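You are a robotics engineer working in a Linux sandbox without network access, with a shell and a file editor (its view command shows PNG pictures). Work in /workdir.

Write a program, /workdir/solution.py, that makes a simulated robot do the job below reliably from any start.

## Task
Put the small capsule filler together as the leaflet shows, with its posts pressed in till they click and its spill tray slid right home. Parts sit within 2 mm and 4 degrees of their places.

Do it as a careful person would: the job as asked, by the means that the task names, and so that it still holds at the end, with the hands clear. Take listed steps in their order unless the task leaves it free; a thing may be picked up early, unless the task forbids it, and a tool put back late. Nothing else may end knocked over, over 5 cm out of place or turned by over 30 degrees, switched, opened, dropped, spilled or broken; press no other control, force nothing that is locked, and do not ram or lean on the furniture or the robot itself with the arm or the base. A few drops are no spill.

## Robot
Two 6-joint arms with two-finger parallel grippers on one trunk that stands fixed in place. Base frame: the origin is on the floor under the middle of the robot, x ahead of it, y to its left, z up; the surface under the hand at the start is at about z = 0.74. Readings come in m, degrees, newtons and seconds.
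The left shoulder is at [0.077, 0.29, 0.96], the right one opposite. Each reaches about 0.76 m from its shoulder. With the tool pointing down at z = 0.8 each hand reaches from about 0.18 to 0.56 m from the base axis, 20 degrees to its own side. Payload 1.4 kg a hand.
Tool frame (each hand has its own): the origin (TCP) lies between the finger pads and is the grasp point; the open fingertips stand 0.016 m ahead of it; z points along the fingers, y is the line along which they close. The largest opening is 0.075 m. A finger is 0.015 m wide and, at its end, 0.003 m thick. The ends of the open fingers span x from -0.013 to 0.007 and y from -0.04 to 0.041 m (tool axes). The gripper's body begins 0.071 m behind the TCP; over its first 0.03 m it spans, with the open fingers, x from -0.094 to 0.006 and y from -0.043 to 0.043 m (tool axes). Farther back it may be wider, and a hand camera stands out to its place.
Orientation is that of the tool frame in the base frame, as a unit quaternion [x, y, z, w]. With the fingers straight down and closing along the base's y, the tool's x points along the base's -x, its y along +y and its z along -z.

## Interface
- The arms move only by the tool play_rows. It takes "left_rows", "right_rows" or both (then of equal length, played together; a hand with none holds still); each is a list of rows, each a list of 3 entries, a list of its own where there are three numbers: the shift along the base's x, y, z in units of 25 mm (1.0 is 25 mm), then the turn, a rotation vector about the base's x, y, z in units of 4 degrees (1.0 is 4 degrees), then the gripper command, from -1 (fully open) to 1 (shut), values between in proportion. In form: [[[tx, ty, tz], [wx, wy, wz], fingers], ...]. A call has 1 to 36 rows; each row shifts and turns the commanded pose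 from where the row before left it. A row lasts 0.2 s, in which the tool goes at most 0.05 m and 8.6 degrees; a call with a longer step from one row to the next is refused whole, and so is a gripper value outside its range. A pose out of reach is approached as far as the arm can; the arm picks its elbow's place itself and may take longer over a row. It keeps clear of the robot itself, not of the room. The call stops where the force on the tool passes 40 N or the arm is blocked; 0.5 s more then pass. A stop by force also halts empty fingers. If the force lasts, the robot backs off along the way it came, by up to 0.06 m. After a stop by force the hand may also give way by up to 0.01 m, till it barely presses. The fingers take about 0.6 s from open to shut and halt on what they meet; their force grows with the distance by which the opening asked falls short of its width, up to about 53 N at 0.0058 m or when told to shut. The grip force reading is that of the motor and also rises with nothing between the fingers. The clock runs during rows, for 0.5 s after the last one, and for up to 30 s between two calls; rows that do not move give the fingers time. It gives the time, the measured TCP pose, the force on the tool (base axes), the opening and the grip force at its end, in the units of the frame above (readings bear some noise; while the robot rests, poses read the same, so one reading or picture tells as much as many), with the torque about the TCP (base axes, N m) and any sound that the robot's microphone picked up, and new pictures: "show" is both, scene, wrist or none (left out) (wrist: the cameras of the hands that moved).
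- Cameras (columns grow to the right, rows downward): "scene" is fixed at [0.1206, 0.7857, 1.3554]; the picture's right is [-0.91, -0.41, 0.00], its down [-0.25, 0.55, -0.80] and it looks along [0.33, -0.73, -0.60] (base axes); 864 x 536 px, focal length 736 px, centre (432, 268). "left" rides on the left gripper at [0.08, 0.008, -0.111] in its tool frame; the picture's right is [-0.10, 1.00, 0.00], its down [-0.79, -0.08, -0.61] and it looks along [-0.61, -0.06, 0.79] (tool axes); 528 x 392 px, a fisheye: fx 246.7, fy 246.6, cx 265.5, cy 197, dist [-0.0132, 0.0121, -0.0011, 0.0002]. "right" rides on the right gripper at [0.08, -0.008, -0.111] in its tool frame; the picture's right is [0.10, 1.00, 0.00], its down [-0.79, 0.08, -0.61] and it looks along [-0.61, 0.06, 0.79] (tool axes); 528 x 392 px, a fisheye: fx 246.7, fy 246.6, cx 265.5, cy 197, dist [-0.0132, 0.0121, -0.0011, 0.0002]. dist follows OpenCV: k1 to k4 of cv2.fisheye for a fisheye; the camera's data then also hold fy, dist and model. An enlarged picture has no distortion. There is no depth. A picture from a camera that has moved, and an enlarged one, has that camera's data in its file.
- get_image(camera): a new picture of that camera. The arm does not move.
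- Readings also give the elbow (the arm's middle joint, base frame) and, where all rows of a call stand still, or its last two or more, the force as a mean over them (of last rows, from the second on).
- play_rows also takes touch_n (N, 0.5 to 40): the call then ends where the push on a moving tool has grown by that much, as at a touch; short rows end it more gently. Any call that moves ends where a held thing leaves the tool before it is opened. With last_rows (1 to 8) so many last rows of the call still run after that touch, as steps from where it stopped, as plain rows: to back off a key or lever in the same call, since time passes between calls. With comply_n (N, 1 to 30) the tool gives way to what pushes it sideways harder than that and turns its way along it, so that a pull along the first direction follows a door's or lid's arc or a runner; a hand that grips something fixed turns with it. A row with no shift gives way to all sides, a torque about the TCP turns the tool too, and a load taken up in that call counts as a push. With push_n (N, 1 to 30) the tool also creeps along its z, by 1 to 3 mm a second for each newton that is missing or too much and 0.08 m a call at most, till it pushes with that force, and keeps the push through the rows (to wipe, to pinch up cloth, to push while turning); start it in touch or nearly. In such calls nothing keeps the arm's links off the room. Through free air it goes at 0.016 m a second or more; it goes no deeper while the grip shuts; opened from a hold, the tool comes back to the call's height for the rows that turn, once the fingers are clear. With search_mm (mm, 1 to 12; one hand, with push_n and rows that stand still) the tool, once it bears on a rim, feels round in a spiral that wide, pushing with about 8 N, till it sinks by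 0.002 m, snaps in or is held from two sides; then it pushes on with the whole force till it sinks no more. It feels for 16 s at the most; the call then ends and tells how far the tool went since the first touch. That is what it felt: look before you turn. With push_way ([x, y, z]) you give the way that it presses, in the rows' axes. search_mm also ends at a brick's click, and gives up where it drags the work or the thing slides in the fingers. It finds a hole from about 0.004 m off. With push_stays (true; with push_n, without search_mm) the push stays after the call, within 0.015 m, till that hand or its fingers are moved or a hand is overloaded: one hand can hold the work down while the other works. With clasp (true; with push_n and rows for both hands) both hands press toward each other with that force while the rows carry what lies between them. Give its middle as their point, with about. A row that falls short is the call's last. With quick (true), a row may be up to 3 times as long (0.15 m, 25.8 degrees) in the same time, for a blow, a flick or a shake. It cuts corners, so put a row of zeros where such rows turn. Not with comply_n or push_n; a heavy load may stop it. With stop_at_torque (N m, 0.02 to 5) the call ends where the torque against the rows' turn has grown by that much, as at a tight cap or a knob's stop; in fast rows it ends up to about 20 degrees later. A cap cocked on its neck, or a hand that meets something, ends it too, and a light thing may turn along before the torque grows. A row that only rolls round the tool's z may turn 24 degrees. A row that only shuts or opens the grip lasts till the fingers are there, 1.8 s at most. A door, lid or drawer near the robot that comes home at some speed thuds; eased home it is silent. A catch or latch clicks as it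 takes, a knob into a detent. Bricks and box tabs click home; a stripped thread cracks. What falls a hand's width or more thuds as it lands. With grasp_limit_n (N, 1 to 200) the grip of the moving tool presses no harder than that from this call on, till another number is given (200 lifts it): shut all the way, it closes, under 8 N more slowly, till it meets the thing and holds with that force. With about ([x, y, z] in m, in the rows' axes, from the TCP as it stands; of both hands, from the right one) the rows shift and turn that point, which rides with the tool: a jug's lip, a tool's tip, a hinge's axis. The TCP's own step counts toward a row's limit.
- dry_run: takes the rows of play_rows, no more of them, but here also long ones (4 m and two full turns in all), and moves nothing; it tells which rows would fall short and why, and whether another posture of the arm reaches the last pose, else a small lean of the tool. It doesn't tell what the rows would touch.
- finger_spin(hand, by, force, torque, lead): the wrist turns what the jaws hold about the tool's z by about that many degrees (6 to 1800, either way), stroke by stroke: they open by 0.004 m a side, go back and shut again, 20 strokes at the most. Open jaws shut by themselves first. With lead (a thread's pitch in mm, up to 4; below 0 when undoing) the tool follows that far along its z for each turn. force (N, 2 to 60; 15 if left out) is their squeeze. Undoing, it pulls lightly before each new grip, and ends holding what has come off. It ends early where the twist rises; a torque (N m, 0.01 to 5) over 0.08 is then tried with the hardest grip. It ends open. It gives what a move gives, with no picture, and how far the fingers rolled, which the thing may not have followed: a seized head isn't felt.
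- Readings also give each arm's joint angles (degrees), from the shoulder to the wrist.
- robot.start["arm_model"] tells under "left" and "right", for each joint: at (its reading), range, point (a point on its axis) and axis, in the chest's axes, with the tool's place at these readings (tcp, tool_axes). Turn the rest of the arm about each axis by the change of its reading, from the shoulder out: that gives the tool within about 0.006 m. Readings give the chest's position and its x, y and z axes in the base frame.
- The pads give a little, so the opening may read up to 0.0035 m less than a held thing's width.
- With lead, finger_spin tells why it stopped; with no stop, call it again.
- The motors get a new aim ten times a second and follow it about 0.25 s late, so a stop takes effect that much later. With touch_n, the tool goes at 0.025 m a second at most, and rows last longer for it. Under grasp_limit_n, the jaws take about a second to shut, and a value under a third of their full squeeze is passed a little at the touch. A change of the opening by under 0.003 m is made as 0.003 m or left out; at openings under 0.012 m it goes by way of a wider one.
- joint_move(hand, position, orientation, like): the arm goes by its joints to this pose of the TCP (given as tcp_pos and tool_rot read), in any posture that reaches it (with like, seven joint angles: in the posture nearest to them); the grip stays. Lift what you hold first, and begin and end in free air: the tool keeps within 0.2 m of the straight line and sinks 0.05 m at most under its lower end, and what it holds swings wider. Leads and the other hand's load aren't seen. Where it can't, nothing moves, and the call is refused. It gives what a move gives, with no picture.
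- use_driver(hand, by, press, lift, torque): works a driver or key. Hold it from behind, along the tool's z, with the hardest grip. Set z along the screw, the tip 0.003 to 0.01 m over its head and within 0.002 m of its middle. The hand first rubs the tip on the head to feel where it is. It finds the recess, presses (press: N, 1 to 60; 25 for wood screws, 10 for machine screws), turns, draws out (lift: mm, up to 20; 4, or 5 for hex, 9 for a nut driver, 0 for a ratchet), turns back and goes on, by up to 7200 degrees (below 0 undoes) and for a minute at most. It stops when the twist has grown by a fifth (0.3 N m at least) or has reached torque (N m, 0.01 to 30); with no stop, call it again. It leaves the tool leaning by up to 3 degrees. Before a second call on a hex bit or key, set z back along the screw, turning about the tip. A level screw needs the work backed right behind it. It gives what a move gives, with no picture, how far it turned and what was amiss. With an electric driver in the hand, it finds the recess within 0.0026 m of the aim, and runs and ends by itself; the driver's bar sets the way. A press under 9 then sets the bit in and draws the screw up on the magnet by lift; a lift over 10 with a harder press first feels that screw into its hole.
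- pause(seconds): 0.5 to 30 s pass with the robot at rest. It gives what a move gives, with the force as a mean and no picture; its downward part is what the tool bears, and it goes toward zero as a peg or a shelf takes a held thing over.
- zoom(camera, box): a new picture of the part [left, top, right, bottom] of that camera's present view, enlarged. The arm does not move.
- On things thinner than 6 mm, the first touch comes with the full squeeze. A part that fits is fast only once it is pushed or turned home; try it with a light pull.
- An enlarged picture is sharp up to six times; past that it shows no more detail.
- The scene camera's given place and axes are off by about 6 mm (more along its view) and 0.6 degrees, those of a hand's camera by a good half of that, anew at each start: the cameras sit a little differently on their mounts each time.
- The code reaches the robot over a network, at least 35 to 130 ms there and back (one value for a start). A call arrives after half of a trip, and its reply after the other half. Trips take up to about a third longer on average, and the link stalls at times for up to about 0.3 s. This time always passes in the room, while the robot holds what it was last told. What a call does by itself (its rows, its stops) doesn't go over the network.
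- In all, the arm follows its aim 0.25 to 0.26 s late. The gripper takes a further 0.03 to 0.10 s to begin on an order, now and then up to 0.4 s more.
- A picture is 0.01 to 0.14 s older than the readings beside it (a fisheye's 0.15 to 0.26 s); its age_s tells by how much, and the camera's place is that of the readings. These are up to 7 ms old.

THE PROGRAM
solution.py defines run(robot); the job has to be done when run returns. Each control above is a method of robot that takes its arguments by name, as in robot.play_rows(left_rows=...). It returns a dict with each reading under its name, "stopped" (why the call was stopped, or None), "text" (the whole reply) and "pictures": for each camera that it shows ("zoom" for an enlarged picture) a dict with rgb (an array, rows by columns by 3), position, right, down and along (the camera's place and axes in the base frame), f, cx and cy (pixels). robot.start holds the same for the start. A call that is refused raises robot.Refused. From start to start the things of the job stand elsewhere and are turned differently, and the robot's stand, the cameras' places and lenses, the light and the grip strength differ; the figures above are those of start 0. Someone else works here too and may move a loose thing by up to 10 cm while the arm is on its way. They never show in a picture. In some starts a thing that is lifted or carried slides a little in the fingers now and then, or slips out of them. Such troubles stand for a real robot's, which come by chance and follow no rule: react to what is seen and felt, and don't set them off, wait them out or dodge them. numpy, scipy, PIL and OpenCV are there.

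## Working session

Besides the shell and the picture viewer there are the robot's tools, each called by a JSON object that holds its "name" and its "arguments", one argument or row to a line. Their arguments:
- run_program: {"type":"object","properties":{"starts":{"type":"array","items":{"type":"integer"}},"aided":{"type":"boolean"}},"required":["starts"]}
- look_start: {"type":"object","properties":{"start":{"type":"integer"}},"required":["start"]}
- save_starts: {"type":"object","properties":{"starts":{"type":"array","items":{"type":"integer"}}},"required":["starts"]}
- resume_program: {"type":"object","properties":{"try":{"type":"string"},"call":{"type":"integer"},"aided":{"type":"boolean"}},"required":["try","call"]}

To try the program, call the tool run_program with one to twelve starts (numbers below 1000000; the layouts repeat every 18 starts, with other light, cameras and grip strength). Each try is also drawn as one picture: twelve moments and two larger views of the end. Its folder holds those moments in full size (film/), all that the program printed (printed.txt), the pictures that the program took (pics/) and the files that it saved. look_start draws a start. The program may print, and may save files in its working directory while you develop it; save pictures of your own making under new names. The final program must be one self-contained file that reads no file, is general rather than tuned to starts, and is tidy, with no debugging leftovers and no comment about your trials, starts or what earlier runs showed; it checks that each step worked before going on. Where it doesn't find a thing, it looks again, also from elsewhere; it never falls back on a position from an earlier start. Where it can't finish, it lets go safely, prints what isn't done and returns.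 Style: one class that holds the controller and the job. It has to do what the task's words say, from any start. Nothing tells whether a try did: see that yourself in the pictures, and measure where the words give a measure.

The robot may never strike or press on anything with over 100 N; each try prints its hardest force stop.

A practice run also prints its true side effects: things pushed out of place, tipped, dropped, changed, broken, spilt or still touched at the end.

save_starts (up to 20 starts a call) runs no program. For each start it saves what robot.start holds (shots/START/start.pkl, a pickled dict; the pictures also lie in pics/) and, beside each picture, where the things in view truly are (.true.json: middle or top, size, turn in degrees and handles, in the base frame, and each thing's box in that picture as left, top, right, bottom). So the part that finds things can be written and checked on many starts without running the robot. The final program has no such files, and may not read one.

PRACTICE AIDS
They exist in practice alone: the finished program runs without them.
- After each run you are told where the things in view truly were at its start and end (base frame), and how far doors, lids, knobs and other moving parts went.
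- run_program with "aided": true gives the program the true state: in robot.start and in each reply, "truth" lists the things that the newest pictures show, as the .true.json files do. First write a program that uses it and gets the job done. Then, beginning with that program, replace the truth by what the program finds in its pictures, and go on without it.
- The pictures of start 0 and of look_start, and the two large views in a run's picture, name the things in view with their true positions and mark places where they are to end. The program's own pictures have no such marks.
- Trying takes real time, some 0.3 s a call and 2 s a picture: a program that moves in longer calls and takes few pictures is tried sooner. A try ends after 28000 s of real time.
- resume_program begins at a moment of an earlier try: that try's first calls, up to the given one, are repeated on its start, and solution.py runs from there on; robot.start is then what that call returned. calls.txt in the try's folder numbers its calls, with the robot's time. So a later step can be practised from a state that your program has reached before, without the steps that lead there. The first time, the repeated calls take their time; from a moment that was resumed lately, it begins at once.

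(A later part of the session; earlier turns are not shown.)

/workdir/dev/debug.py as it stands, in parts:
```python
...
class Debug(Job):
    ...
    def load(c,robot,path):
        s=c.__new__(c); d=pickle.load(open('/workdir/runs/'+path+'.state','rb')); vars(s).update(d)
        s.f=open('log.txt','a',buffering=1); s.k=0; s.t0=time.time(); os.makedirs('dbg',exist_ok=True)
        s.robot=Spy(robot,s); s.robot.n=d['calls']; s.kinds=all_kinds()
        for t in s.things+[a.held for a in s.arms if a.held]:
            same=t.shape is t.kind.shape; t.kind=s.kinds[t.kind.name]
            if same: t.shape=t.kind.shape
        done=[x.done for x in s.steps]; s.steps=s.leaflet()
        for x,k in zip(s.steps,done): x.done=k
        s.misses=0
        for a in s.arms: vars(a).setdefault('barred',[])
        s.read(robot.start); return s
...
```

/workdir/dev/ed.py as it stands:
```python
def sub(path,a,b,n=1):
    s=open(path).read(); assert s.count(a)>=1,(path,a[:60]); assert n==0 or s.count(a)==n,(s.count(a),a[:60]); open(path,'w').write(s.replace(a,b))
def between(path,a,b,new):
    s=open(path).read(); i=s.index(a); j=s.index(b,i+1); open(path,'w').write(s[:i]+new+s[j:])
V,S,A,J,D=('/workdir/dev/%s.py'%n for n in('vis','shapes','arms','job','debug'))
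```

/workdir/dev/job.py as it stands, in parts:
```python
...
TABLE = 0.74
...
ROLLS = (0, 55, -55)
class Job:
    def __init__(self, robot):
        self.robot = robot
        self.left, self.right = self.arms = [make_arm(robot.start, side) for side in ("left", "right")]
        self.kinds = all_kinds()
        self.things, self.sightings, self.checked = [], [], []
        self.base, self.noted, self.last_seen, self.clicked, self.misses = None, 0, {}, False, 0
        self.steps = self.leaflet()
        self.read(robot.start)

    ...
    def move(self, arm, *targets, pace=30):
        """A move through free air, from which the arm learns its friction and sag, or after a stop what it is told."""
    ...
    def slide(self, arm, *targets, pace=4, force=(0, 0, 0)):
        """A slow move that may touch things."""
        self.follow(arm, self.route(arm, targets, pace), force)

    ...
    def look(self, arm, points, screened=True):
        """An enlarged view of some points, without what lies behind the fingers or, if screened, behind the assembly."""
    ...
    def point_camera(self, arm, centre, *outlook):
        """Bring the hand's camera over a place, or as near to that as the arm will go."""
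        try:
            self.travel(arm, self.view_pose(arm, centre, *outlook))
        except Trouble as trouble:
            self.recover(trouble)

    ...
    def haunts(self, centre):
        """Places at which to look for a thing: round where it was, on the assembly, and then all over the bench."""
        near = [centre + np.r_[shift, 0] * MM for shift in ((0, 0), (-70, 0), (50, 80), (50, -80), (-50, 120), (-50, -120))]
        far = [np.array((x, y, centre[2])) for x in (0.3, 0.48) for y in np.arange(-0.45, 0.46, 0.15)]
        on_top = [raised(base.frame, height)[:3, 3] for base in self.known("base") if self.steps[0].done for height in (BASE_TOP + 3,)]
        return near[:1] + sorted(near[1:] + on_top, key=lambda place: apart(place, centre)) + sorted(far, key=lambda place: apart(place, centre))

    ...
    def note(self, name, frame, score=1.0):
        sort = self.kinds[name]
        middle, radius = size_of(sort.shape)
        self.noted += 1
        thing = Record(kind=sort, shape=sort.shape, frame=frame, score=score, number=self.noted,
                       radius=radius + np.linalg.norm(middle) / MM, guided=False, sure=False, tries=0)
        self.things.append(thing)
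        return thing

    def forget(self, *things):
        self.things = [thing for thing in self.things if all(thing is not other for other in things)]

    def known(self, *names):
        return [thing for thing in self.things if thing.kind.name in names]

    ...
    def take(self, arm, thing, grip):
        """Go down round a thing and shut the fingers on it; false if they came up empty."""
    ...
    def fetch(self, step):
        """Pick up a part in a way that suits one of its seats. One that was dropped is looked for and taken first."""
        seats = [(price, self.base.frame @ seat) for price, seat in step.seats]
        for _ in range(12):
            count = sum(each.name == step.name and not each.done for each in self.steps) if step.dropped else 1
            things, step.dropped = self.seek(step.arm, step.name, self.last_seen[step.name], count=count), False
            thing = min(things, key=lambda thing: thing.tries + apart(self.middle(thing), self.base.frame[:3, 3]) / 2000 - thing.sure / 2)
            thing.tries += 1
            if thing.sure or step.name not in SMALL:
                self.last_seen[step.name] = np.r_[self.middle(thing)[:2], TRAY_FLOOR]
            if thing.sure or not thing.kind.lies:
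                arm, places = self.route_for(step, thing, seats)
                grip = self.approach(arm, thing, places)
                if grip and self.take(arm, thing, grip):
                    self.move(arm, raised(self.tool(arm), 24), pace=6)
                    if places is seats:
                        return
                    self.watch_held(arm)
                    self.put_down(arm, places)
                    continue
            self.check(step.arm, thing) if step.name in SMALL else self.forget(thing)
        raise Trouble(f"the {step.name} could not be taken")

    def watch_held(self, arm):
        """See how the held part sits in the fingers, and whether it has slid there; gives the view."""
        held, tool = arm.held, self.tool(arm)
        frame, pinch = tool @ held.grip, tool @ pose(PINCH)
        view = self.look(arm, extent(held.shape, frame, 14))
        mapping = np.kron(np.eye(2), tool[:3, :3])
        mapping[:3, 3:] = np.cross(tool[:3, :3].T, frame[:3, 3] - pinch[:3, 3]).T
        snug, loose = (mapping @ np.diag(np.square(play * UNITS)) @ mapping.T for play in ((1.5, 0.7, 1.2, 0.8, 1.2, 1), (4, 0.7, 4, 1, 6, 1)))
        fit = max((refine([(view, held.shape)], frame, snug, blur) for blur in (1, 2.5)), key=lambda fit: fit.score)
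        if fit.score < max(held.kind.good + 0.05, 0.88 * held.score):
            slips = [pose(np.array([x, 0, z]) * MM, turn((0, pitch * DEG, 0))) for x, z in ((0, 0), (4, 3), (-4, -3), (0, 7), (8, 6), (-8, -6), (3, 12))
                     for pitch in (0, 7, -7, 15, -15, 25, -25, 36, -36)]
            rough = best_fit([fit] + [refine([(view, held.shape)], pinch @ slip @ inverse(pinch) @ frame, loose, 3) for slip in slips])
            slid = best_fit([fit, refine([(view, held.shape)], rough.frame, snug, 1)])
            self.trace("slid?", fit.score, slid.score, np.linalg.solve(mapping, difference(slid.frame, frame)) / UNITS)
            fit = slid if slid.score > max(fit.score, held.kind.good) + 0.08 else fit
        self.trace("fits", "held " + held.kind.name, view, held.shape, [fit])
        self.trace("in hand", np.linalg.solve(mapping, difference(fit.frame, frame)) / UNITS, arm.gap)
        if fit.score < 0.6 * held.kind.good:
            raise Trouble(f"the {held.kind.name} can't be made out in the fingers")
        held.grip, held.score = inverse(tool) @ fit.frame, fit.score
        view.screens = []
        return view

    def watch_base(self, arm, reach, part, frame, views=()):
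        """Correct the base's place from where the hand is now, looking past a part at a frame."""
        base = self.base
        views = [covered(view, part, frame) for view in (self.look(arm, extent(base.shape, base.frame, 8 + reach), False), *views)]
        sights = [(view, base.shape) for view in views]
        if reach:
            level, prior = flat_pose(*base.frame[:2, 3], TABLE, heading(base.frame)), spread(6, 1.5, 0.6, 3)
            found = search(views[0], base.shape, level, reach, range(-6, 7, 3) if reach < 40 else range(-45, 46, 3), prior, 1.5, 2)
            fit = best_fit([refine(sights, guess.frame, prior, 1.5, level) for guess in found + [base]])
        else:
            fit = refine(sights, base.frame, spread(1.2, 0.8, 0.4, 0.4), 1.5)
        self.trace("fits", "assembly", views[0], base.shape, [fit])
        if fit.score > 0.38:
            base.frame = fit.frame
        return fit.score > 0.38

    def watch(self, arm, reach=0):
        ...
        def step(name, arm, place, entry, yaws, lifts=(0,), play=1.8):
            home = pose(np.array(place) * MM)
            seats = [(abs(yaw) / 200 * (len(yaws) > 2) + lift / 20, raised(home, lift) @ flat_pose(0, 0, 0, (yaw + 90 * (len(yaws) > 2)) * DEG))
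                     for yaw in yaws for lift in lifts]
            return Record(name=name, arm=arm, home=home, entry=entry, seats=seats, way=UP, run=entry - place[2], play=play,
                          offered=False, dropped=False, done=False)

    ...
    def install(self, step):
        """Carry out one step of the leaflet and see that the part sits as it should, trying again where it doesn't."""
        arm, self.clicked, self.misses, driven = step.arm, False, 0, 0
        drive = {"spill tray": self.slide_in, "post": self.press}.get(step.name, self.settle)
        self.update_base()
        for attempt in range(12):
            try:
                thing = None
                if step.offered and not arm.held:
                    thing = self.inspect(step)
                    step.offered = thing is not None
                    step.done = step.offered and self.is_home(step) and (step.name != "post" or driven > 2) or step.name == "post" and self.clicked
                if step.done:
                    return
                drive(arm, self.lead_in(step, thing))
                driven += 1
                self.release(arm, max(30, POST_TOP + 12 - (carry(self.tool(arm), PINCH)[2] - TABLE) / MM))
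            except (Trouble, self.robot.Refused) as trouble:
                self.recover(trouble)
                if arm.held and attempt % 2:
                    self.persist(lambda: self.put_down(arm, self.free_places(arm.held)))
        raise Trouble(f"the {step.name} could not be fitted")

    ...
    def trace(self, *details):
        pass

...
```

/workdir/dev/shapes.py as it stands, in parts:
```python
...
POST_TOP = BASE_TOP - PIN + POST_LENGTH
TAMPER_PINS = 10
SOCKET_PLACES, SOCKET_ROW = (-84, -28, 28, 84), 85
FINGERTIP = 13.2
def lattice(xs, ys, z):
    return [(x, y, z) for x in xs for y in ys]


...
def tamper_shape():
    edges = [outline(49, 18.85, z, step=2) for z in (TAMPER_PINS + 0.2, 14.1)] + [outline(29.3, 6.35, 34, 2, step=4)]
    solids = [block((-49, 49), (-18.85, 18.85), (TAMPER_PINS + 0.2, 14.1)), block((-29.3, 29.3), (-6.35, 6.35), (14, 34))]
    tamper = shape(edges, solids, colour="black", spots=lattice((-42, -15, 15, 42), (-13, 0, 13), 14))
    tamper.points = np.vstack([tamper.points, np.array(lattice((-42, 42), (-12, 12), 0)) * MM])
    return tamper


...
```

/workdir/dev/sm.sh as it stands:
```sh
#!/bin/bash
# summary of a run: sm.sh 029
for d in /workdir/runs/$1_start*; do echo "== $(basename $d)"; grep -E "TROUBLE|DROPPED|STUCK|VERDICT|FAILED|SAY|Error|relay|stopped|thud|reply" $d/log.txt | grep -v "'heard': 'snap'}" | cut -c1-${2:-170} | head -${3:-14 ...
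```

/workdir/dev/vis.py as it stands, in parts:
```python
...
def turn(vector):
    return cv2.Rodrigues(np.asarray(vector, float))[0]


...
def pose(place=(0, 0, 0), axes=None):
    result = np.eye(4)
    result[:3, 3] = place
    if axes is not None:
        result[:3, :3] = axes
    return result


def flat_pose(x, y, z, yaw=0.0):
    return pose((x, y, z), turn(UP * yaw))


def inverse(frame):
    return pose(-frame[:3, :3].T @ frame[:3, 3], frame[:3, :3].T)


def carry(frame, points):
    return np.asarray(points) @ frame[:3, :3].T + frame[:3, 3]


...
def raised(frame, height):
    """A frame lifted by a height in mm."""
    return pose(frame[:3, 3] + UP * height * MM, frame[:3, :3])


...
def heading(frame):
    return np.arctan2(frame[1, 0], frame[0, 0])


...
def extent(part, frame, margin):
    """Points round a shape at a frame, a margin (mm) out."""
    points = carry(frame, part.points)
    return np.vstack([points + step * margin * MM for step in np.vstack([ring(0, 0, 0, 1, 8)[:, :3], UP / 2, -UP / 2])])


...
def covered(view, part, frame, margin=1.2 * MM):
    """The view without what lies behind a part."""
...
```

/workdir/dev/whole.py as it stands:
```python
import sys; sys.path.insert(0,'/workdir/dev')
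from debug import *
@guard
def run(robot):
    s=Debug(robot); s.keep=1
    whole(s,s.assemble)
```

```bash
cd /workdir; cut -c1-270 runs/036_start10/log.txt | tail -14
```

```text
[448] gap 12.3 13
[450] taken [('plate tray', [0.354, -0.239, 0.744], -69.0, 0), ('narrow tamper', [0.333, -0.362, 0.761], 66.0, 0)] [-1.4, 2.3, -0.5] [-0.58, -0.15, -0.01] (331.9 -363.5 741.1 yaw 65.3 tilt 0.9)
[450] [[  14.59  -50.06]
 [  -2.36  -33.07]
 [ -44.87 -109.38]
 [ -61.82  -92.39]] [ 0.35 -0.94 -0.  ]
[453] pry 4 [('plate tray', [0.35, -0.237, 0.744], -71.0, 0), ('narrow tamper', [0.326, -0.359, 0.761], 64.0, 0)] [3.6, -3.3, 0.1] [0.58, 0.26, 0.02] (326.4 -362.0 740.9 yaw 64.6 tilt 1.7)
[456] pry 8 [('plate tray', [0.349, -0.234, 0.745], -71.0, 1), ('narrow tamper', [0.323, -0.356, 0.764], 64.0, 2)] [2.4, -3.1, 0.7] [0.76, 0.16, -0.06] (323.6 -359.7 743.6 yaw 64.2 tilt 4.9)
[459] pry 12 [('plate tray', [0.347, -0.23, 0.747], -71.0, 1), ('narrow tamper', [0.322, -0.351, 0.766], 64.0, 4)] [2.5, -4.6, 1.0] [0.83, 0.2, -0.04] (323.1 -355.7 746.1 yaw 64.1 tilt 8.0)
[462] pry 16 [('plate tray', [0.348, -0.227, 0.746], -70.0, 1), ('narrow tamper', [0.322, -0.348, 0.766], 64.0, 8)] [2.6, -2.5, -0.4] [0.62, -0.14, -0.05] (323.9 -354.5 746.4 yaw 63.5 tilt 12.2)
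[465] pry 20 [('plate tray', [0.347, -0.227, 0.744], -71.0, 0), ('narrow tamper', [0.319, -0.348, 0.767], 66.0, 12)] [2.8, -0.7, -0.1] [0.19, 0.04, 0.01] (320.9 -355.4 747.7 yaw 64.6 tilt 17.0)
[468] lifted [('plate tray', [0.347, -0.227, 0.744], -71.0, 0), ('narrow tamper', [0.321, -0.348, 0.792], 66.0, 12)] [-0.3, 0.6, -1.9] [-0.01, -0.03, 0.0] (323.4 -355.6 772.9 yaw 64.5 tilt 17.1)
[469] #5 held tamper 0.64 (322.5 -356.9 774.5 yaw 65.7 tilt 14.0) 111 f660 x71..457 y2..529
[469] in hand [-3.7   0.03 -0.35 -0.08  4.54 -0.31] 12.3
```

```bash
cd /workdir/dev; python3 - <<'E'
from ed import *
sub(J,'''                if grip and self.take(arm, thing, grip):
                    self.move(arm, raised(self.tool(arm), 24), pace=6)
''','''                if grip and self.take(arm, thing, grip):
                    if step.name == "tamper":
                        self.pry(arm)
                    self.move(arm, raised(self.tool(arm), 24), pace=6)
''')
sub(J,'''    def watch_held(self, arm):''','''    def pry(self, arm):
        """A tray's rim may be wedged between the held tamper's pins: if they stand across one, lever them off it."""
        tool = self.tool(arm)
        pins = carry(tool @ arm.held.grip, TAMPER_CORNERS)
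        for tray in self.known("post tray", "plate tray"):
            places = carry(inverse(tray.frame), pins)[:, :2] / MM
            beyond = np.abs(places) - TRAY_RIM
            pin, side = np.unravel_index(beyond.argmax(), beyond.shape)
            if beyond[pin, side] > -4 and beyond.min(0).max() < 4:
                outward = tray.frame[:3, side] * np.sign(places[pin, side])
                pivot = pose(pins[(pins @ outward).argmin()])
                self.trace("pry", beyond)
                self.slide(arm, *(pivot @ pose(axes=turn(np.cross(outward, UP) * angle * DEG)) @ inverse(pivot) @ tool for angle in (8, 16, 24)),
                           force=-5 * UP)

    def watch_held(self, arm):''')
sub(S,'''TAMPER_PINS = 10
''','''TAMPER_PINS, TAMPER_CORNERS = 10, np.array([(x, y, 0) for x in (-42, 42) for y in (-12, 12)]) * MM
TRAY_RIM = (133.5, 138.5)
''')
sub(S,'np.array(lattice((-42, 42), (-12, 12), 0)) * MM])','TAMPER_CORNERS])')
sub(J,'range(-45, 46, 3), prior','range(-90, 90, 3), prior')
sub(J,'''        if fit.score > 0.38:
            base.frame = fit.frame
        return fit.score > 0.38
''','''        base.lost = fit.score < 0.38
        if not base.lost:
            base.frame = fit.frame
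        return not base.lost

    def find_base(self, arm):
        """Look from higher up, and from several places, for a base that is not where it stood."""
        stood = self.base.frame
        for place in self.haunts(stood[:3, 3])[:7]:
            self.point_camera(arm, place, 170, ROLLS[self.misses % 3])
            self.base.frame = flat_pose(*place[:2], TABLE, heading(stood))
            if self.watch_base(arm, 110, *((arm.held.shape, self.tool(arm) @ arm.held.grip) if arm.held else (NOTHING, stood))):
                return
            self.base.frame = stood
        self.misses += 1
''')
E
grep -n "watch_base" job.py; grep -n "lost" job.py
```

```text
730:    def watch_base(self, arm, reach, part, frame, views=()):
753:            if self.watch_base(arm, 110, *((arm.held.shape, self.tool(arm) @ arm.held.grip) if arm.held else (NOTHING, stood))):
761:        if not any(self.watch_base(arm, each, arm.held.shape, self.tool(arm) @ arm.held.grip, [view]) for each in (reach, 30, 110)):
892:            if not any(self.watch_base(arm, reach, sort.shape, home) for reach in (12, 110)):
583:        """After a mishap: take note of a lost part, leave one that is in its guides, and lift the hands clear."""
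742:        base.lost = fit.score < 0.38
743:        if not base.lost:
745:        return not base.lost
```

```bash
cd /workdir/dev; python3 - <<'E'
from ed import *
between(J,'    def watch_base(self','        sights = [(view, base.shape)','''    def watch_base(self, arm, reach, blinds=(), views=()):
        """Correct the base's place from where the hand is now, looking past the held part and some other (shape, frame)."""
        base = self.base
        views = [self.look(arm, extent(base.shape, base.frame, 8 + reach), False), *views]
        for blind in [(arm.held.shape, self.tool(arm) @ arm.held.grip)] if arm.held else blinds:
            views = [covered(view, *blind) for view in views]
''')
sub(J,'looking past the held part and some other (shape, frame)','looking past the held part or else some (shape, frame) pairs')
sub(J,'''        base.lost = fit.score < 0.38
        if not base.lost:
            base.frame = fit.frame
        return not base.lost
''','''        self.base_lost = fit.score < 0.38
        if not self.base_lost:
            base.frame = fit.frame
        return not self.base_lost
''')
sub(J,'self.watch_base(arm, 110, *((arm.held.shape, self.tool(arm) @ arm.held.grip) if arm.held else (NOTHING, stood)))','self.watch_base(arm, 110)')
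sub(J,'''            self.base.frame = stood
        self.misses += 1
''','''            self.base.frame = stood
        self.misses += 1
        raise Trouble("the base was not found")
''')
sub(J,'self.watch_base(arm, each, arm.held.shape, self.tool(arm) @ arm.held.grip, [view])','self.watch_base(arm, each, views=[view])')
sub(J,'self.watch_base(arm, reach, sort.shape, home)','self.watch_base(arm, reach, [(sort.shape, home)])')
sub(J,'''                return thing
        return None

    def leaflet''','''                return thing
        if self.base_lost:
            raise Trouble("the base is not where it stood")
        return None

    def leaflet''')
sub(J,'''                thing = None
                if step.offered''','''                thing = None
                if self.base_lost:
                    self.find_base(arm)
                if step.offered''')
sub(J,'self.base, self.noted, self.last_seen, self.clicked, self.misses = None, 0, {}, False, 0','self.base, self.base_lost, self.last_seen = None, False, {}\n        self.noted, self.misses, self.clicked = 0, 0, False')
sub(D,'s.misses=0','s.misses=0; s.base_lost=False')
E
cp whole.py ../solution.py
```

```text
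(no output)
```

{"name": "run_program", "arguments": {
  "starts": [28,46,27,45,22,30,31,25,19,20,21,35],
  "aided": true
}}

```text
start 28: the program ran to its end; ended at 870 s after 495 calls; force stops 0; side effects: none; picture: runs/037_start28/film.png
truly, at the start (base frame, m): filler base middle [0.42, 0.036, 0.751], turned -38.0 degrees; spill tray middle [0.358, 0.338, 0.753], turned 13.0 degrees; spacer middle [0.341, 0.254, 0.753], turned 42.0 degrees; spacer middle [0.329, 0.173, 0.749], turned -118.0 degrees; spacer middle [0.296, 0.462, 0.753], turned 25.0 degrees; spacer middle [0.335, 0.456, 0.753], turned 34.0 degrees; narrow body plate middle [0.342, -0.201, 0.748], turned -70.0 degrees; narrow middle plate middle [0.419, -0.173, 0.748], turned -70.0 degrees; narrow capping plate middle [0.265, -0.229, 0.75], turned -70.0 degrees; narrow tamper middle [0.377, -0.341, 0.761], turned 65.0 degrees; guide post middle [0.456, 0.432, 0.777], turned -86.0 degrees; guide post middle [0.46, 0.376, 0.777], turned -86.0 degrees; guide post middle [0.463, 0.321, 0.777], turned -86.0 degrees; guide post middle [0.467, 0.265, 0.777], turned -86.0 degrees; plate tray middle [0.355, -0.235, 0.744], turned -70.0 degrees; post tray middle [0.377, 0.343, 0.747], turned -86.0 degrees
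truly, at the end (base frame, m): filler base middle [0.348, 0.026, 0.751], turned -131.0 degrees; spill tray middle [0.339, 0.035, 0.765], turned -131.0 degrees; spacer middle [0.377, 0.084, 0.768], turned 10.0 degrees; spacer middle [0.295, -0.01, 0.768], turned -133.0 degrees; spacer middle [0.319, -0.03, 0.768], turned -15.0 degrees; narrow body plate middle [0.348, 0.026, 0.782], turned 49.0 degrees; narrow middle plate middle [0.348, 0.026, 0.791], turned -131.0 degrees; narrow capping plate middle [0.348, 0.026, 0.801], turned -131.0 degrees; narrow tamper middle [0.347, 0.026, 0.814], turned 49.0 degrees; guide post middle [0.401, 0.062, 0.78], turned -147.0 degrees; guide post middle [0.319, -0.031, 0.78], turned -141.0 degrees; guide post middle [0.377, 0.083, 0.78], turned -132.0 degrees; guide post middle [0.295, -0.01, 0.78], turned -122.0 degrees; post tray middle [0.377, 0.343, 0.747], turned -86.0 degrees; plate tray middle [0.348, -0.221, 0.744], turned -69.0 degrees

start 46: the program ran to its end; ended at 869 s after 489 calls; force stops 0; side effects: none; picture: runs/037_start46/film.png
truly, at the start (base frame, m): filler base middle [0.42, 0.036, 0.751], turned -38.0 degrees; spill tray middle [0.358, 0.338, 0.753], turned 13.0 degrees; spacer middle [0.341, 0.254, 0.753], turned 42.0 degrees; spacer middle [0.329, 0.173, 0.749], turned -118.0 degrees; spacer middle [0.296, 0.462, 0.753], turned 25.0 degrees; spacer middle [0.335, 0.456, 0.753], turned 34.0 degrees; narrow body plate middle [0.342, -0.201, 0.748], turned -70.0 degrees; narrow middle plate middle [0.419, -0.173, 0.748], turned -70.0 degrees; narrow capping plate middle [0.265, -0.229, 0.75], turned -70.0 degrees; narrow tamper middle [0.377, -0.341, 0.761], turned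 65.0 degrees; guide post middle [0.456, 0.432, 0.777], turned -86.0 degrees; guide post middle [0.46, 0.376, 0.777], turned -86.0 degrees; guide post middle [0.463, 0.321, 0.777], turned -86.0 degrees; guide post middle [0.467, 0.265, 0.777], turned -86.0 degrees; plate tray middle [0.355, -0.235, 0.744], turned -70.0 degrees; post tray middle [0.377, 0.343, 0.747], turned -86.0 degrees
truly, at the end (base frame, m): filler base middle [0.349, 0.025, 0.751], turned -132.0 degrees; spill tray middle [0.339, 0.033, 0.765], turned -132.0 degrees; spacer middle [0.378, 0.082, 0.768], turned 12.0 degrees; spacer middle [0.296, -0.01, 0.768], turned -134.0 degrees; narrow body plate middle [0.35, 0.025, 0.782], turned 48.0 degrees; narrow middle plate middle [0.35, 0.025, 0.791], turned -132.0 degrees; narrow capping plate middle [0.35, 0.025, 0.801], turned -132.0 degrees; narrow tamper middle [0.35, 0.024, 0.814], turned 48.0 degrees; guide post middle [0.402, 0.061, 0.78], turned -147.0 degrees; guide post middle [0.32, -0.032, 0.78], turned -141.0 degrees; guide post middle [0.379, 0.082, 0.78], turned -132.0 degrees; guide post middle [0.296, -0.011, 0.78], turned -122.0 degrees; post tray middle [0.377, 0.343, 0.747], turned -86.0 degrees; plate tray middle [0.35, -0.221, 0.744], turned -69.0 degrees; filler leaflet middle [0.687, 0.096, 0.873], turned -89.0 degrees

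start 27: the program ran to its end; ended at 878 s after 507 calls; force stops 0; side effects: none; picture: runs/037_start27/film.png
truly, at the start (base frame, m): filler base middle [0.463, -0.085, 0.751], turned -53.0 degrees; spill tray middle [0.336, 0.168, 0.753], turned -83.0 degrees; spacer middle [0.318, 0.279, 0.753], turned 10.0 degrees; spacer middle [0.352, 0.086, 0.753], turned 81.0 degrees; spacer middle [0.435, 0.19, 0.753], turned -110.0 degrees; spacer middle [0.56, 0.205, 0.746], turned -82.0 degrees; narrow body plate middle [0.389, -0.337, 0.748], turned -91.0 degrees; narrow middle plate middle [0.471, -0.339, 0.748], turned -91.0 degrees; narrow capping plate middle [0.307, -0.336, 0.75], turned -91.0 degrees; narrow tamper middle [0.465, -0.458, 0.761], turned -162.0 degrees; guide post middle [0.473, 0.269, 0.777], turned -83.0 degrees; guide post middle [0.48, 0.213, 0.777], turned -83.0 degrees; guide post middle [0.486, 0.158, 0.777], turned -83.0 degrees; guide post middle [0.493, 0.102, 0.777], turned -83.0 degrees; plate tray middle [0.389, -0.373, 0.744], turned -91.0 degrees; post tray middle [0.399, 0.175, 0.747], turned -83.0 degrees
truly, at the end (base frame, m): filler base middle [0.343, -0.069, 0.751], turned -135.0 degrees; spill tray middle [0.333, -0.06, 0.765], turned -136.0 degrees; spacer middle [0.309, -0.124, 0.768], turned -32.0 degrees; spacer middle [0.287, -0.101, 0.768], turned 56.0 degrees; spacer middle [0.375, -0.014, 0.768], turned -141.0 degrees; narrow body plate middle [0.343, -0.069, 0.782], turned -135.0 degrees; narrow middle plate middle [0.343, -0.069, 0.791], turned 44.0 degrees; narrow capping plate middle [0.343, -0.069, 0.801], turned -135.0 degrees; narrow tamper middle [0.343, -0.069, 0.814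], turned -136.0 degrees; guide post middle [0.398, -0.037, 0.78], turned -124.0 degrees; guide post middle [0.31, -0.124, 0.78], turned -118.0 degrees; guide post middle [0.375, -0.014, 0.78], turned -112.0 degrees; guide post middle [0.287, -0.101, 0.78], turned -104.0 degrees; plate tray middle [0.389, -0.373, 0.744], turned -91.0 degrees; post tray middle [0.399, 0.175, 0.747], turned -83.0 degrees

start 45: the program ran to its end; ended at 942 s after 520 calls; force stops 0; side effects: none; picture: runs/037_start45/film.png
truly, at the start (base frame, m): filler base middle [0.463, -0.085, 0.751], turned -53.0 degrees; spill tray middle [0.336, 0.168, 0.753], turned -83.0 degrees; spacer middle [0.318, 0.279, 0.753], turned 10.0 degrees; spacer middle [0.352, 0.086, 0.753], turned 81.0 degrees; spacer middle [0.435, 0.19, 0.753], turned -110.0 degrees; spacer middle [0.56, 0.205, 0.746], turned -82.0 degrees; narrow body plate middle [0.389, -0.337, 0.748], turned -91.0 degrees; narrow middle plate middle [0.471, -0.339, 0.748], turned -91.0 degrees; narrow capping plate middle [0.307, -0.336, 0.75], turned -91.0 degrees; narrow tamper middle [0.465, -0.458, 0.761], turned -162.0 degrees; guide post middle [0.473, 0.269, 0.777], turned -83.0 degrees; guide post middle [0.48, 0.213, 0.777], turned -83.0 degrees; guide post middle [0.486, 0.158, 0.777], turned -83.0 degrees; guide post middle [0.493, 0.102, 0.777], turned -83.0 degrees; plate tray middle [0.389, -0.373, 0.744], turned -91.0 degrees; post tray middle [0.399, 0.175, 0.747], turned -83.0 degrees
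truly, at the end (base frame, m): filler base middle [0.34, -0.068, 0.751], turned -136.0 degrees; spill tray middle [0.332, -0.059, 0.765], turned -136.0 degrees; spacer middle [0.307, -0.123, 0.768], turned -41.0 degrees; spacer middle [0.285, -0.1, 0.768], turned 109.0 degrees; spacer middle [0.373, -0.013, 0.768], turned -146.0 degrees; narrow body plate middle [0.34, -0.068, 0.782], turned -136.0 degrees; narrow middle plate middle [0.34, -0.068, 0.791], turned 44.0 degrees; narrow capping plate middle [0.34, -0.068, 0.801], turned -136.0 degrees; narrow tamper middle [0.34, -0.068, 0.814], turned -136.0 degrees; guide post middle [0.396, -0.036, 0.78], turned -125.0 degrees; guide post middle [0.307, -0.123, 0.78], turned -119.0 degrees; guide post middle [0.374, -0.013, 0.78], turned -113.0 degrees; guide post middle [0.285, -0.1, 0.78], turned -105.0 degrees; plate tray middle [0.389, -0.373, 0.744], turned -91.0 degrees; post tray middle [0.399, 0.175, 0.747], turned -83.0 degrees

start 22: the program ran to its end; ended at 898 s after 498 calls; force stops 0; side effects: none; picture: runs/037_start22/film.png
truly, at the start (base frame, m): filler base middle [0.496, 0.051, 0.751], turned 7.0 degrees; spill tray middle [0.386, 0.368, 0.753], turned 50.0 degrees; spacer middle [0.455, 0.467, 0.749], turned -74.0 degrees; spacer middle [0.336, 0.197, 0.753], turned -106.0 degrees; spacer middle [0.359, 0.227, 0.753], turned -85.0 degrees; spacer middle [0.561, 0.274, 0.753], turned 94.0 degrees; narrow body plate middle [0.473, -0.169, 0.748], turned -81.0 degrees; narrow middle plate middle [0.554, -0.156, 0.748], turned -81.0 degrees; narrow capping plate middle [0.392, -0.181, 0.75], turned -81.0 degrees; narrow tamper middle [0.492, -0.291, 0.761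], turned 9.0 degrees; guide post middle [0.534, 0.386, 0.777], turned -96.0 degrees; guide post middle [0.528, 0.331, 0.777], turned -96.0 degrees; guide post middle [0.523, 0.275, 0.777], turned -96.0 degrees; guide post middle [0.517, 0.219, 0.777], turned -96.0 degrees; plate tray middle [0.479, -0.204, 0.744], turned -81.0 degrees; post tray middle [0.441, 0.311, 0.747], turned -96.0 degrees
truly, at the end (base frame, m): filler base middle [0.391, 0.034, 0.751], turned -134.0 degrees; spill tray middle [0.382, 0.043, 0.765], turned -134.0 degrees; spacer middle [0.337, 0.0, 0.768], turned -128.0 degrees; spacer middle [0.423, 0.089, 0.768], turned -115.0 degrees; spacer middle [0.359, -0.021, 0.768], turned 60.0 degrees; narrow body plate middle [0.391, 0.033, 0.782], turned -134.0 degrees; narrow middle plate middle [0.391, 0.034, 0.791], turned -134.0 degrees; narrow capping plate middle [0.391, 0.034, 0.801], turned -134.0 degrees; narrow tamper middle [0.391, 0.035, 0.814], turned 46.0 degrees; guide post middle [0.446, 0.067, 0.78], turned -150.0 degrees; guide post middle [0.359, -0.022, 0.78], turned -146.0 degrees; guide post middle [0.423, 0.089, 0.78], turned -139.0 degrees; guide post middle [0.336, 0.0, 0.78], turned -129.0 degrees; post tray middle [0.441, 0.311, 0.747], turned -96.0 degrees; plate tray middle [0.479, -0.204, 0.744], turned -81.0 degrees

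start 30: the program ran to its end; ended at 841 s after 478 calls; force stops 0; side effects: none; picture: runs/037_start30/film.png
truly, at the start (base frame, m): filler base middle [0.337, 0.049, 0.751], turned 56.0 degrees; spill tray middle [0.308, 0.359, 0.753], turned 155.0 degrees; spacer middle [0.46, 0.351, 0.753], turned 3.0 degrees; spacer middle [0.492, 0.249, 0.753], turned -111.0 degrees; spacer middle [0.417, 0.259, 0.753], turned -146.0 degrees; spacer middle [0.236, 0.252, 0.753], turned 169.0 degrees; narrow body plate middle [0.342, -0.177, 0.748], turned -81.0 degrees; narrow middle plate middle [0.423, -0.165, 0.748], turned -81.0 degrees; narrow capping plate middle [0.261, -0.19, 0.75], turned -81.0 degrees; narrow tamper middle [0.331, -0.3, 0.761], turned -3.0 degrees; guide post middle [0.424, 0.403, 0.777], turned -81.0 degrees; guide post middle [0.433, 0.348, 0.777], turned -81.0 degrees; guide post middle [0.441, 0.293, 0.777], turned -81.0 degrees; guide post middle [0.45, 0.237, 0.777], turned -81.0 degrees; plate tray middle [0.348, -0.213, 0.744], turned -81.0 degrees; post tray middle [0.353, 0.307, 0.747], turned -81.0 degrees
truly, at the end (base frame, m): filler base middle [0.339, 0.035, 0.751], turned -130.0 degrees; spill tray middle [0.33, 0.044, 0.765], turned -130.0 degrees; spacer middle [0.312, -0.023, 0.768], turned -49.0 degrees; spacer middle [0.367, 0.093, 0.768], turned -149.0 degrees; spacer middle [0.288, -0.002, 0.768], turned 150.0 degrees; narrow body plate middle [0.34, 0.035, 0.782], turned -130.0 degrees; narrow middle plate middle [0.34, 0.035, 0.791], turned -130.0 degrees; narrow capping plate middle [0.339, 0.036, 0.801], turned -130.0 degrees; narrow tamper middle [0.338, 0.036, 0.814], turned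 50.0 degrees; guide post middle [0.392, 0.072, 0.78], turned -141.0 degrees; guide post middle [0.312, -0.023, 0.78], turned -130.0 degrees; guide post middle [0.367, 0.093, 0.78], turned -119.0 degrees; guide post middle [0.287, -0.002, 0.78], turned -113.0 degrees; post tray middle [0.353, 0.307, 0.747], turned -81.0 degrees; plate tray middle [0.348, -0.213, 0.744], turned -81.0 degrees

start 31: the program ran to its end; ended at 866 s after 511 calls; force stops 0; side effects: none; picture: runs/037_start31/film.png
truly, at the start (base frame, m): filler base middle [0.378, 0.05, 0.751], turned 178.0 degrees; spill tray middle [0.369, 0.337, 0.753], turned -97.0 degrees; spacer middle [0.373, 0.444, 0.753], turned 137.0 degrees; spacer middle [0.544, 0.228, 0.753], turned 54.0 degrees; spacer middle [0.405, 0.254, 0.753], turned 134.0 degrees; spacer middle [0.46, 0.363, 0.753], turned -17.0 degrees; narrow body plate middle [0.43, -0.168, 0.748], turned -82.0 degrees; narrow middle plate middle [0.511, -0.156, 0.748], turned -82.0 degrees; narrow capping plate middle [0.349, -0.18, 0.75], turned -82.0 degrees; narrow tamper middle [0.448, -0.291, 0.761], turned 8.0 degrees; guide post middle [0.525, 0.403, 0.777], turned -97.0 degrees; guide post middle [0.519, 0.348, 0.777], turned -97.0 degrees; guide post middle [0.513, 0.292, 0.777], turned -97.0 degrees; guide post middle [0.506, 0.236, 0.777], turned -97.0 degrees; plate tray middle [0.435, -0.204, 0.744], turned -82.0 degrees; post tray middle [0.431, 0.329, 0.747], turned -97.0 degrees
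truly, at the end (base frame, m): filler base middle [0.387, 0.045, 0.751], turned -135.0 degrees; spill tray middle [0.378, 0.055, 0.765], turned -135.0 degrees; spacer middle [0.42, 0.1, 0.768], turned 21.0 degrees; spacer middle [0.332, 0.013, 0.768], turned 98.0 degrees; spacer middle [0.354, -0.009, 0.768], turned -77.0 degrees; narrow body plate middle [0.387, 0.045, 0.782], turned -135.0 degrees; narrow middle plate middle [0.387, 0.046, 0.791], turned -135.0 degrees; narrow capping plate middle [0.387, 0.045, 0.801], turned -135.0 degrees; narrow tamper middle [0.386, 0.045, 0.814], turned 45.0 degrees; guide post middle [0.442, 0.077, 0.78], turned -153.0 degrees; guide post middle [0.354, -0.01, 0.78], turned -149.0 degrees; guide post middle [0.42, 0.1, 0.78], turned -143.0 degrees; guide post middle [0.332, 0.013, 0.78], turned -133.0 degrees; post tray middle [0.431, 0.33, 0.747], turned -96.0 degrees; plate tray middle [0.435, -0.204, 0.744], turned -82.0 degrees

start 25: the program ran to its end; ended at 815 s after 470 calls; force stops 0; side effects: none; picture: runs/037_start25/film.png
truly, at the start (base frame, m): filler base middle [0.42, -0.105, 0.751], turned -111.0 degrees; spill tray middle [0.355, 0.148, 0.753], turned -83.0 degrees; spacer middle [0.371, 0.237, 0.753], turned 96.0 degrees; spacer middle [0.309, 0.068, 0.753], turned 104.0 degrees; spacer middle [0.298, 0.106, 0.753], turned -81.0 degrees; spacer middle [0.521, 0.317, 0.749], turned -18.0 degrees; narrow body plate middle [0.393, -0.316, 0.748], turned -94.0 degrees; narrow middle plate middle [0.475, -0.321, 0.748], turned -94.0 degrees; narrow capping plate middle [0.311, -0.311, 0.75], turned -94.0 degrees; narrow tamper middle [0.439, -0.443, 0.761], turned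 18.0 degrees; guide post middle [0.491, 0.25, 0.777], turned -83.0 degrees; guide post middle [0.498, 0.194, 0.777], turned -83.0 degrees; guide post middle [0.505, 0.139, 0.777], turned -83.0 degrees; guide post middle [0.512, 0.083, 0.777], turned -83.0 degrees; plate tray middle [0.391, -0.352, 0.744], turned -94.0 degrees; post tray middle [0.417, 0.156, 0.747], turned -83.0 degrees
truly, at the end (base frame, m): filler base middle [0.344, -0.083, 0.751], turned -144.0 degrees; spill tray middle [0.336, -0.073, 0.765], turned -144.0 degrees; spacer middle [0.303, -0.133, 0.768], turned 56.0 degrees; spacer middle [0.284, -0.106, 0.768], turned 86.0 degrees; spacer middle [0.385, -0.034, 0.768], turned -60.0 degrees; narrow body plate middle [0.344, -0.083, 0.782], turned -144.0 degrees; narrow middle plate middle [0.344, -0.083, 0.791], turned -145.0 degrees; narrow capping plate middle [0.344, -0.083, 0.801], turned -144.0 degrees; narrow tamper middle [0.344, -0.083, 0.814], turned 36.0 degrees; guide post middle [0.404, -0.06, 0.78], turned -129.0 degrees; guide post middle [0.303, -0.132, 0.78], turned -127.0 degrees; guide post middle [0.385, -0.034, 0.78], turned -119.0 degrees; guide post middle [0.284, -0.106, 0.78], turned -110.0 degrees; plate tray middle [0.391, -0.352, 0.744], turned -94.0 degrees; post tray middle [0.417, 0.156, 0.747], turned -83.0 degrees; green t-shirt middle [0.505, 0.701, 0.781], its own corners (two of the hem, then the upper outer ends) [[0.369, 0.745, 0.742], [0.505, 0.72, 0.741], [0.419, 0.624, 0.743], [0.435, 0.78, 0.741]], the middle of its top edge [0.644, 0.692, 0.749], 13% lying open

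start 19: the program ran to its end; ended at 852 s after 469 calls; force stops 0; side effects: none; picture: runs/037_start19/film.png
truly, at the start (base frame, m): filler base middle [0.441, -0.068, 0.751], turned 99.0 degrees; spill tray middle [0.383, 0.217, 0.753], turned -81.0 degrees; spacer middle [0.494, 0.196, 0.753], turned -67.0 degrees; spacer middle [0.529, 0.352, 0.753], turned -164.0 degrees; spacer middle [0.468, 0.141, 0.753], turned -61.0 degrees; spacer middle [0.343, 0.122, 0.753], turned -113.0 degrees; narrow body plate middle [0.454, -0.298, 0.748], turned -82.0 degrees; narrow middle plate middle [0.535, -0.286, 0.748], turned -82.0 degrees; narrow capping plate middle [0.373, -0.31, 0.75], turned -82.0 degrees; narrow tamper middle [0.375, -0.461, 0.761], turned 6.0 degrees; guide post middle [0.516, 0.323, 0.777], turned -81.0 degrees; guide post middle [0.525, 0.268, 0.777], turned -81.0 degrees; guide post middle [0.533, 0.212, 0.777], turned -81.0 degrees; guide post middle [0.542, 0.157, 0.777], turned -81.0 degrees; post tray middle [0.445, 0.227, 0.747], turned -81.0 degrees; plate tray middle [0.459, -0.333, 0.744], turned -82.0 degrees
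truly, at the end (base frame, m): filler base middle [0.397, -0.041, 0.751], turned -143.0 degrees; spill tray middle [0.389, -0.031, 0.765], turned -143.0 degrees; spacer middle [0.357, -0.091, 0.768], turned -101.0 degrees; spacer middle [0.437, 0.009, 0.768], turned -88.0 degrees; spacer middle [0.338, -0.067, 0.768], turned -162.0 degrees; narrow body plate middle [0.397, -0.041, 0.782], turned -143.0 degrees; narrow middle plate middle [0.397, -0.041, 0.791], turned 37.0 degrees; narrow capping plate middle [0.397, -0.041, 0.801], turned -143.0 degrees; narrow tamper middle [0.396, -0.041, 0.814], turned 37.0 degrees; guide post middle [0.456, -0.016, 0.78], turned -135.0 degrees; guide post middle [0.357, -0.091, 0.78], turned -129.0 degrees; guide post middle [0.437, 0.009, 0.78], turned -124.0 degrees; guide post middle [0.338, -0.066, 0.78], turned -117.0 degrees; plate tray middle [0.459, -0.333, 0.744], turned -82.0 degrees; post tray middle [0.445, 0.227, 0.747], turned -81.0 degrees

start 20: the program ran to its end; ended at 848 s after 474 calls; force stops 0; side effects: none; picture: runs/037_start20/film.png
truly, at the start (base frame, m): filler base middle [0.401, 0.092, 0.751], turned -139.0 degrees; spill tray middle [0.28, 0.332, 0.753], turned -85.0 degrees; spacer middle [0.296, 0.458, 0.753], turned 110.0 degrees; spacer middle [0.358, 0.286, 0.753], turned 12.0 degrees; spacer middle [0.478, 0.259, 0.753], turned 32.0 degrees; spacer middle [0.262, 0.41, 0.753], turned 160.0 degrees; narrow body plate middle [0.345, -0.213, 0.748], turned -91.0 degrees; narrow middle plate middle [0.427, -0.215, 0.748], turned -91.0 degrees; narrow capping plate middle [0.263, -0.211, 0.75], turned -91.0 degrees; narrow tamper middle [0.42, -0.359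, 0.761], turned -94.0 degrees; guide post middle [0.421, 0.428, 0.777], turned -85.0 degrees; guide post middle [0.425, 0.373, 0.777], turned -85.0 degrees; guide post middle [0.43, 0.317, 0.777], turned -85.0 degrees; guide post middle [0.435, 0.261, 0.777], turned -85.0 degrees; plate tray middle [0.344, -0.249, 0.744], turned -91.0 degrees; post tray middle [0.343, 0.338, 0.747], turned -85.0 degrees
truly, at the end (base frame, m): filler base middle [0.353, 0.028, 0.751], turned -133.0 degrees; spill tray middle [0.344, 0.037, 0.765], turned -133.0 degrees; spacer middle [0.299, -0.007, 0.768], turned -22.0 degrees; spacer middle [0.383, 0.085, 0.768], turned 0.0 degrees; spacer middle [0.322, -0.028, 0.768], turned 97.0 degrees; narrow body plate middle [0.352, 0.028, 0.782], turned -133.0 degrees; narrow middle plate middle [0.353, 0.028, 0.791], turned -133.0 degrees; narrow capping plate middle [0.352, 0.028, 0.801], turned -133.0 degrees; narrow tamper middle [0.352, 0.027, 0.814], turned 47.0 degrees; guide post middle [0.407, 0.063, 0.78], turned -148.0 degrees; guide post middle [0.323, -0.028, 0.78], turned -143.0 degrees; guide post middle [0.383, 0.084, 0.78], turned -132.0 degrees; guide post middle [0.299, -0.007, 0.78], turned -119.0 degrees; post tray middle [0.343, 0.338, 0.747], turned -85.0 degrees; plate tray middle [0.344, -0.249, 0.744], turned -91.0 degrees

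start 21: the program ran to its end; ended at 958 s after 536 calls; force stops 0; side effects: none; picture: runs/037_start21/film.png
truly, at the start (base frame, m): filler base middle [0.451, 0.101, 0.751], turned -52.0 degrees; spill tray middle [0.294, 0.444, 0.753], turned 111.0 degrees; spacer middle [0.286, 0.274, 0.753], turned 97.0 degrees; spacer middle [0.411, 0.507, 0.753], turned -163.0 degrees; spacer middle [0.323, 0.332, 0.753], turned -151.0 degrees; spacer middle [0.445, 0.275, 0.753], turned -111.0 degrees; narrow body plate middle [0.389, -0.136, 0.748], turned -85.0 degrees; narrow middle plate middle [0.47, -0.129, 0.748], turned -85.0 degrees; narrow capping plate middle [0.307, -0.143, 0.75], turned -85.0 degrees; narrow tamper middle [0.392, -0.314, 0.759], turned -175.0 degrees; guide post middle [0.451, 0.475, 0.777], turned -87.0 degrees; guide post middle [0.454, 0.419, 0.777], turned -87.0 degrees; guide post middle [0.456, 0.363, 0.777], turned -87.0 degrees; guide post middle [0.458, 0.307, 0.777], turned -87.0 degrees; plate tray middle [0.392, -0.172, 0.744], turned -85.0 degrees; post tray middle [0.37, 0.387, 0.747], turned -87.0 degrees
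truly, at the end (base frame, m): filler base middle [0.359, 0.075, 0.751], turned -127.0 degrees; spill tray middle [0.349, 0.083, 0.765], turned -127.0 degrees; spacer middle [0.309, 0.036, 0.768], turned 66.0 degrees; spacer middle [0.334, 0.017, 0.768], turned 160.0 degrees; spacer middle [0.384, 0.134, 0.768], turned -110.0 degrees; narrow body plate middle [0.359, 0.075, 0.782], turned -128.0 degrees; narrow middle plate middle [0.359, 0.075, 0.791], turned -128.0 degrees; narrow capping plate middle [0.359, 0.075, 0.801], turned -127.0 degrees; narrow tamper middle [0.36, 0.075, 0.814], turned -127.0 degrees; guide post middle [0.41, 0.115, 0.78], turned -148.0 degrees; guide post middle [0.334, 0.016, 0.78], turned -143.0 degrees; guide post middle [0.384, 0.134, 0.78], turned -137.0 degrees; guide post middle [0.309, 0.036, 0.78], turned -125.0 degrees; post tray middle [0.37, 0.387, 0.747], turned -87.0 degrees; plate tray middle [0.392, -0.172, 0.744], turned -85.0 degrees

start 35: the program ran to its end; ended at 903 s after 500 calls; force stops 0; side effects: none; picture: runs/037_start35/film.png
truly, at the start (base frame, m): filler base middle [0.528, 0.025, 0.751], turned 19.0 degrees; spill tray middle [0.367, 0.293, 0.753], turned -62.0 degrees; spacer middle [0.608, 0.192, 0.749], turned 9.0 degrees; spacer middle [0.539, 0.175, 0.746], turned 63.0 degrees; spacer middle [0.453, 0.43, 0.753], turned 16.0 degrees; spacer middle [0.518, 0.484, 0.746], turned -3.0 degrees; narrow body plate middle [0.503, -0.192, 0.748], turned -90.0 degrees; narrow middle plate middle [0.585, -0.192, 0.748], turned -90.0 degrees; narrow capping plate middle [0.421, -0.192, 0.75], turned -90.0 degrees; narrow tamper middle [0.502, -0.316, 0.761], turned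 0.0 degrees; guide post middle [0.545, 0.409, 0.777], turned -90.0 degrees; guide post middle [0.545, 0.353, 0.777], turned -90.0 degrees; guide post middle [0.545, 0.297, 0.777], turned -90.0 degrees; guide post middle [0.545, 0.241, 0.777], turned -90.0 degrees; post tray middle [0.46, 0.325, 0.747], turned -90.0 degrees; plate tray middle [0.503, -0.228, 0.744], turned -90.0 degrees
truly, at the end (base frame, m): filler base middle [0.412, 0.045, 0.751], turned -134.0 degrees; spill tray middle [0.403, 0.054, 0.765], turned -134.0 degrees; spacer middle [0.443, 0.1, 0.768], turned -82.0 degrees; spacer middle [0.357, 0.011, 0.768], turned -115.0 degrees; spacer middle [0.38, -0.01, 0.768], turned -46.0 degrees; narrow body plate middle [0.411, 0.045, 0.782], turned -134.0 degrees; narrow middle plate middle [0.411, 0.045, 0.791], turned -134.0 degrees; narrow capping plate middle [0.411, 0.045, 0.801], turned -134.0 degrees; narrow tamper middle [0.411, 0.046, 0.814], turned 46.0 degrees; guide post middle [0.466, 0.078, 0.78], turned -148.0 degrees; guide post middle [0.38, -0.011, 0.78], turned -143.0 degrees; guide post middle [0.443, 0.101, 0.78], turned -134.0 degrees; guide post middle [0.357, 0.012, 0.78], turned -124.0 degrees; post tray middle [0.46, 0.325, 0.747], turned -90.0 degrees; plate tray middle [0.503, -0.228, 0.744], turned -90.0 degrees
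```

```bash
cd /workdir; dev/sm.sh 037 150 10; grep -c pry runs/037*/log.txt | grep -v ":0"
```

```text
== 037_start19
[469] VERDICT GOOD n=13 worst=1.5 [] cpu 108 real 724 sim 851
== 037_start20
[474] VERDICT GOOD n=13 worst=1.4 [] cpu 106 real 729 sim 848
== 037_start21
[399] STUCK [-0.4   0.74 32.02 -0.61  0.31  0.21]
[449] STUCK [-0.36  0.1  23.37 -0.33  0.6   0.05]
[536] VERDICT GOOD n=13 worst=1.2 [] cpu 126 real 795 sim 958
== 037_start22
[498] VERDICT GOOD n=13 worst=1.1 [] cpu 106 real 729 sim 897
== 037_start25
[470] VERDICT GOOD n=13 worst=0.8 [] cpu 99 real 688 sim 815
== 037_start27
[507] VERDICT GOOD n=13 worst=1.5 [] cpu 110 real 749 sim 878
== 037_start28
[495] VERDICT GOOD n=13 worst=1.3 [] cpu 111 real 909 sim 870
== 037_start30
[478] VERDICT GOOD n=13 worst=1.4 [] cpu 106 real 716 sim 841
== 037_start31
[409] TROUBLE a place is out of the right arm's reach
[411] TROUBLE a place is out of the right arm's reach
[511] VERDICT GOOD n=13 worst=1.2 [] cpu 111 real 750 sim 866
== 037_start35
[500] VERDICT GOOD n=13 worst=1.4 [] cpu 106 real 738 sim 903
== 037_start45
[520] VERDICT GOOD n=13 worst=1.1 [] cpu 109 real 748 sim 941
== 037_start46
[314] TROUBLE a place is out of the left arm's reach
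[483] TROUBLE a place is out of the right arm's reach
[486] TROUBLE a place is out of the right arm's reach
[486] TROUBLE a place is out of the right arm's reach
[486] TROUBLE a place is out of the right arm's reach
[489] VERDICT GOOD n=13 worst=1.4 [] cpu 109 real 921 sim 867
runs/037_start19/log.txt:1
runs/037_start20/log.txt:1
runs/037_start21/log.txt:1
runs/037_start28/log.txt:1
runs/037_start46/log.txt:1
```

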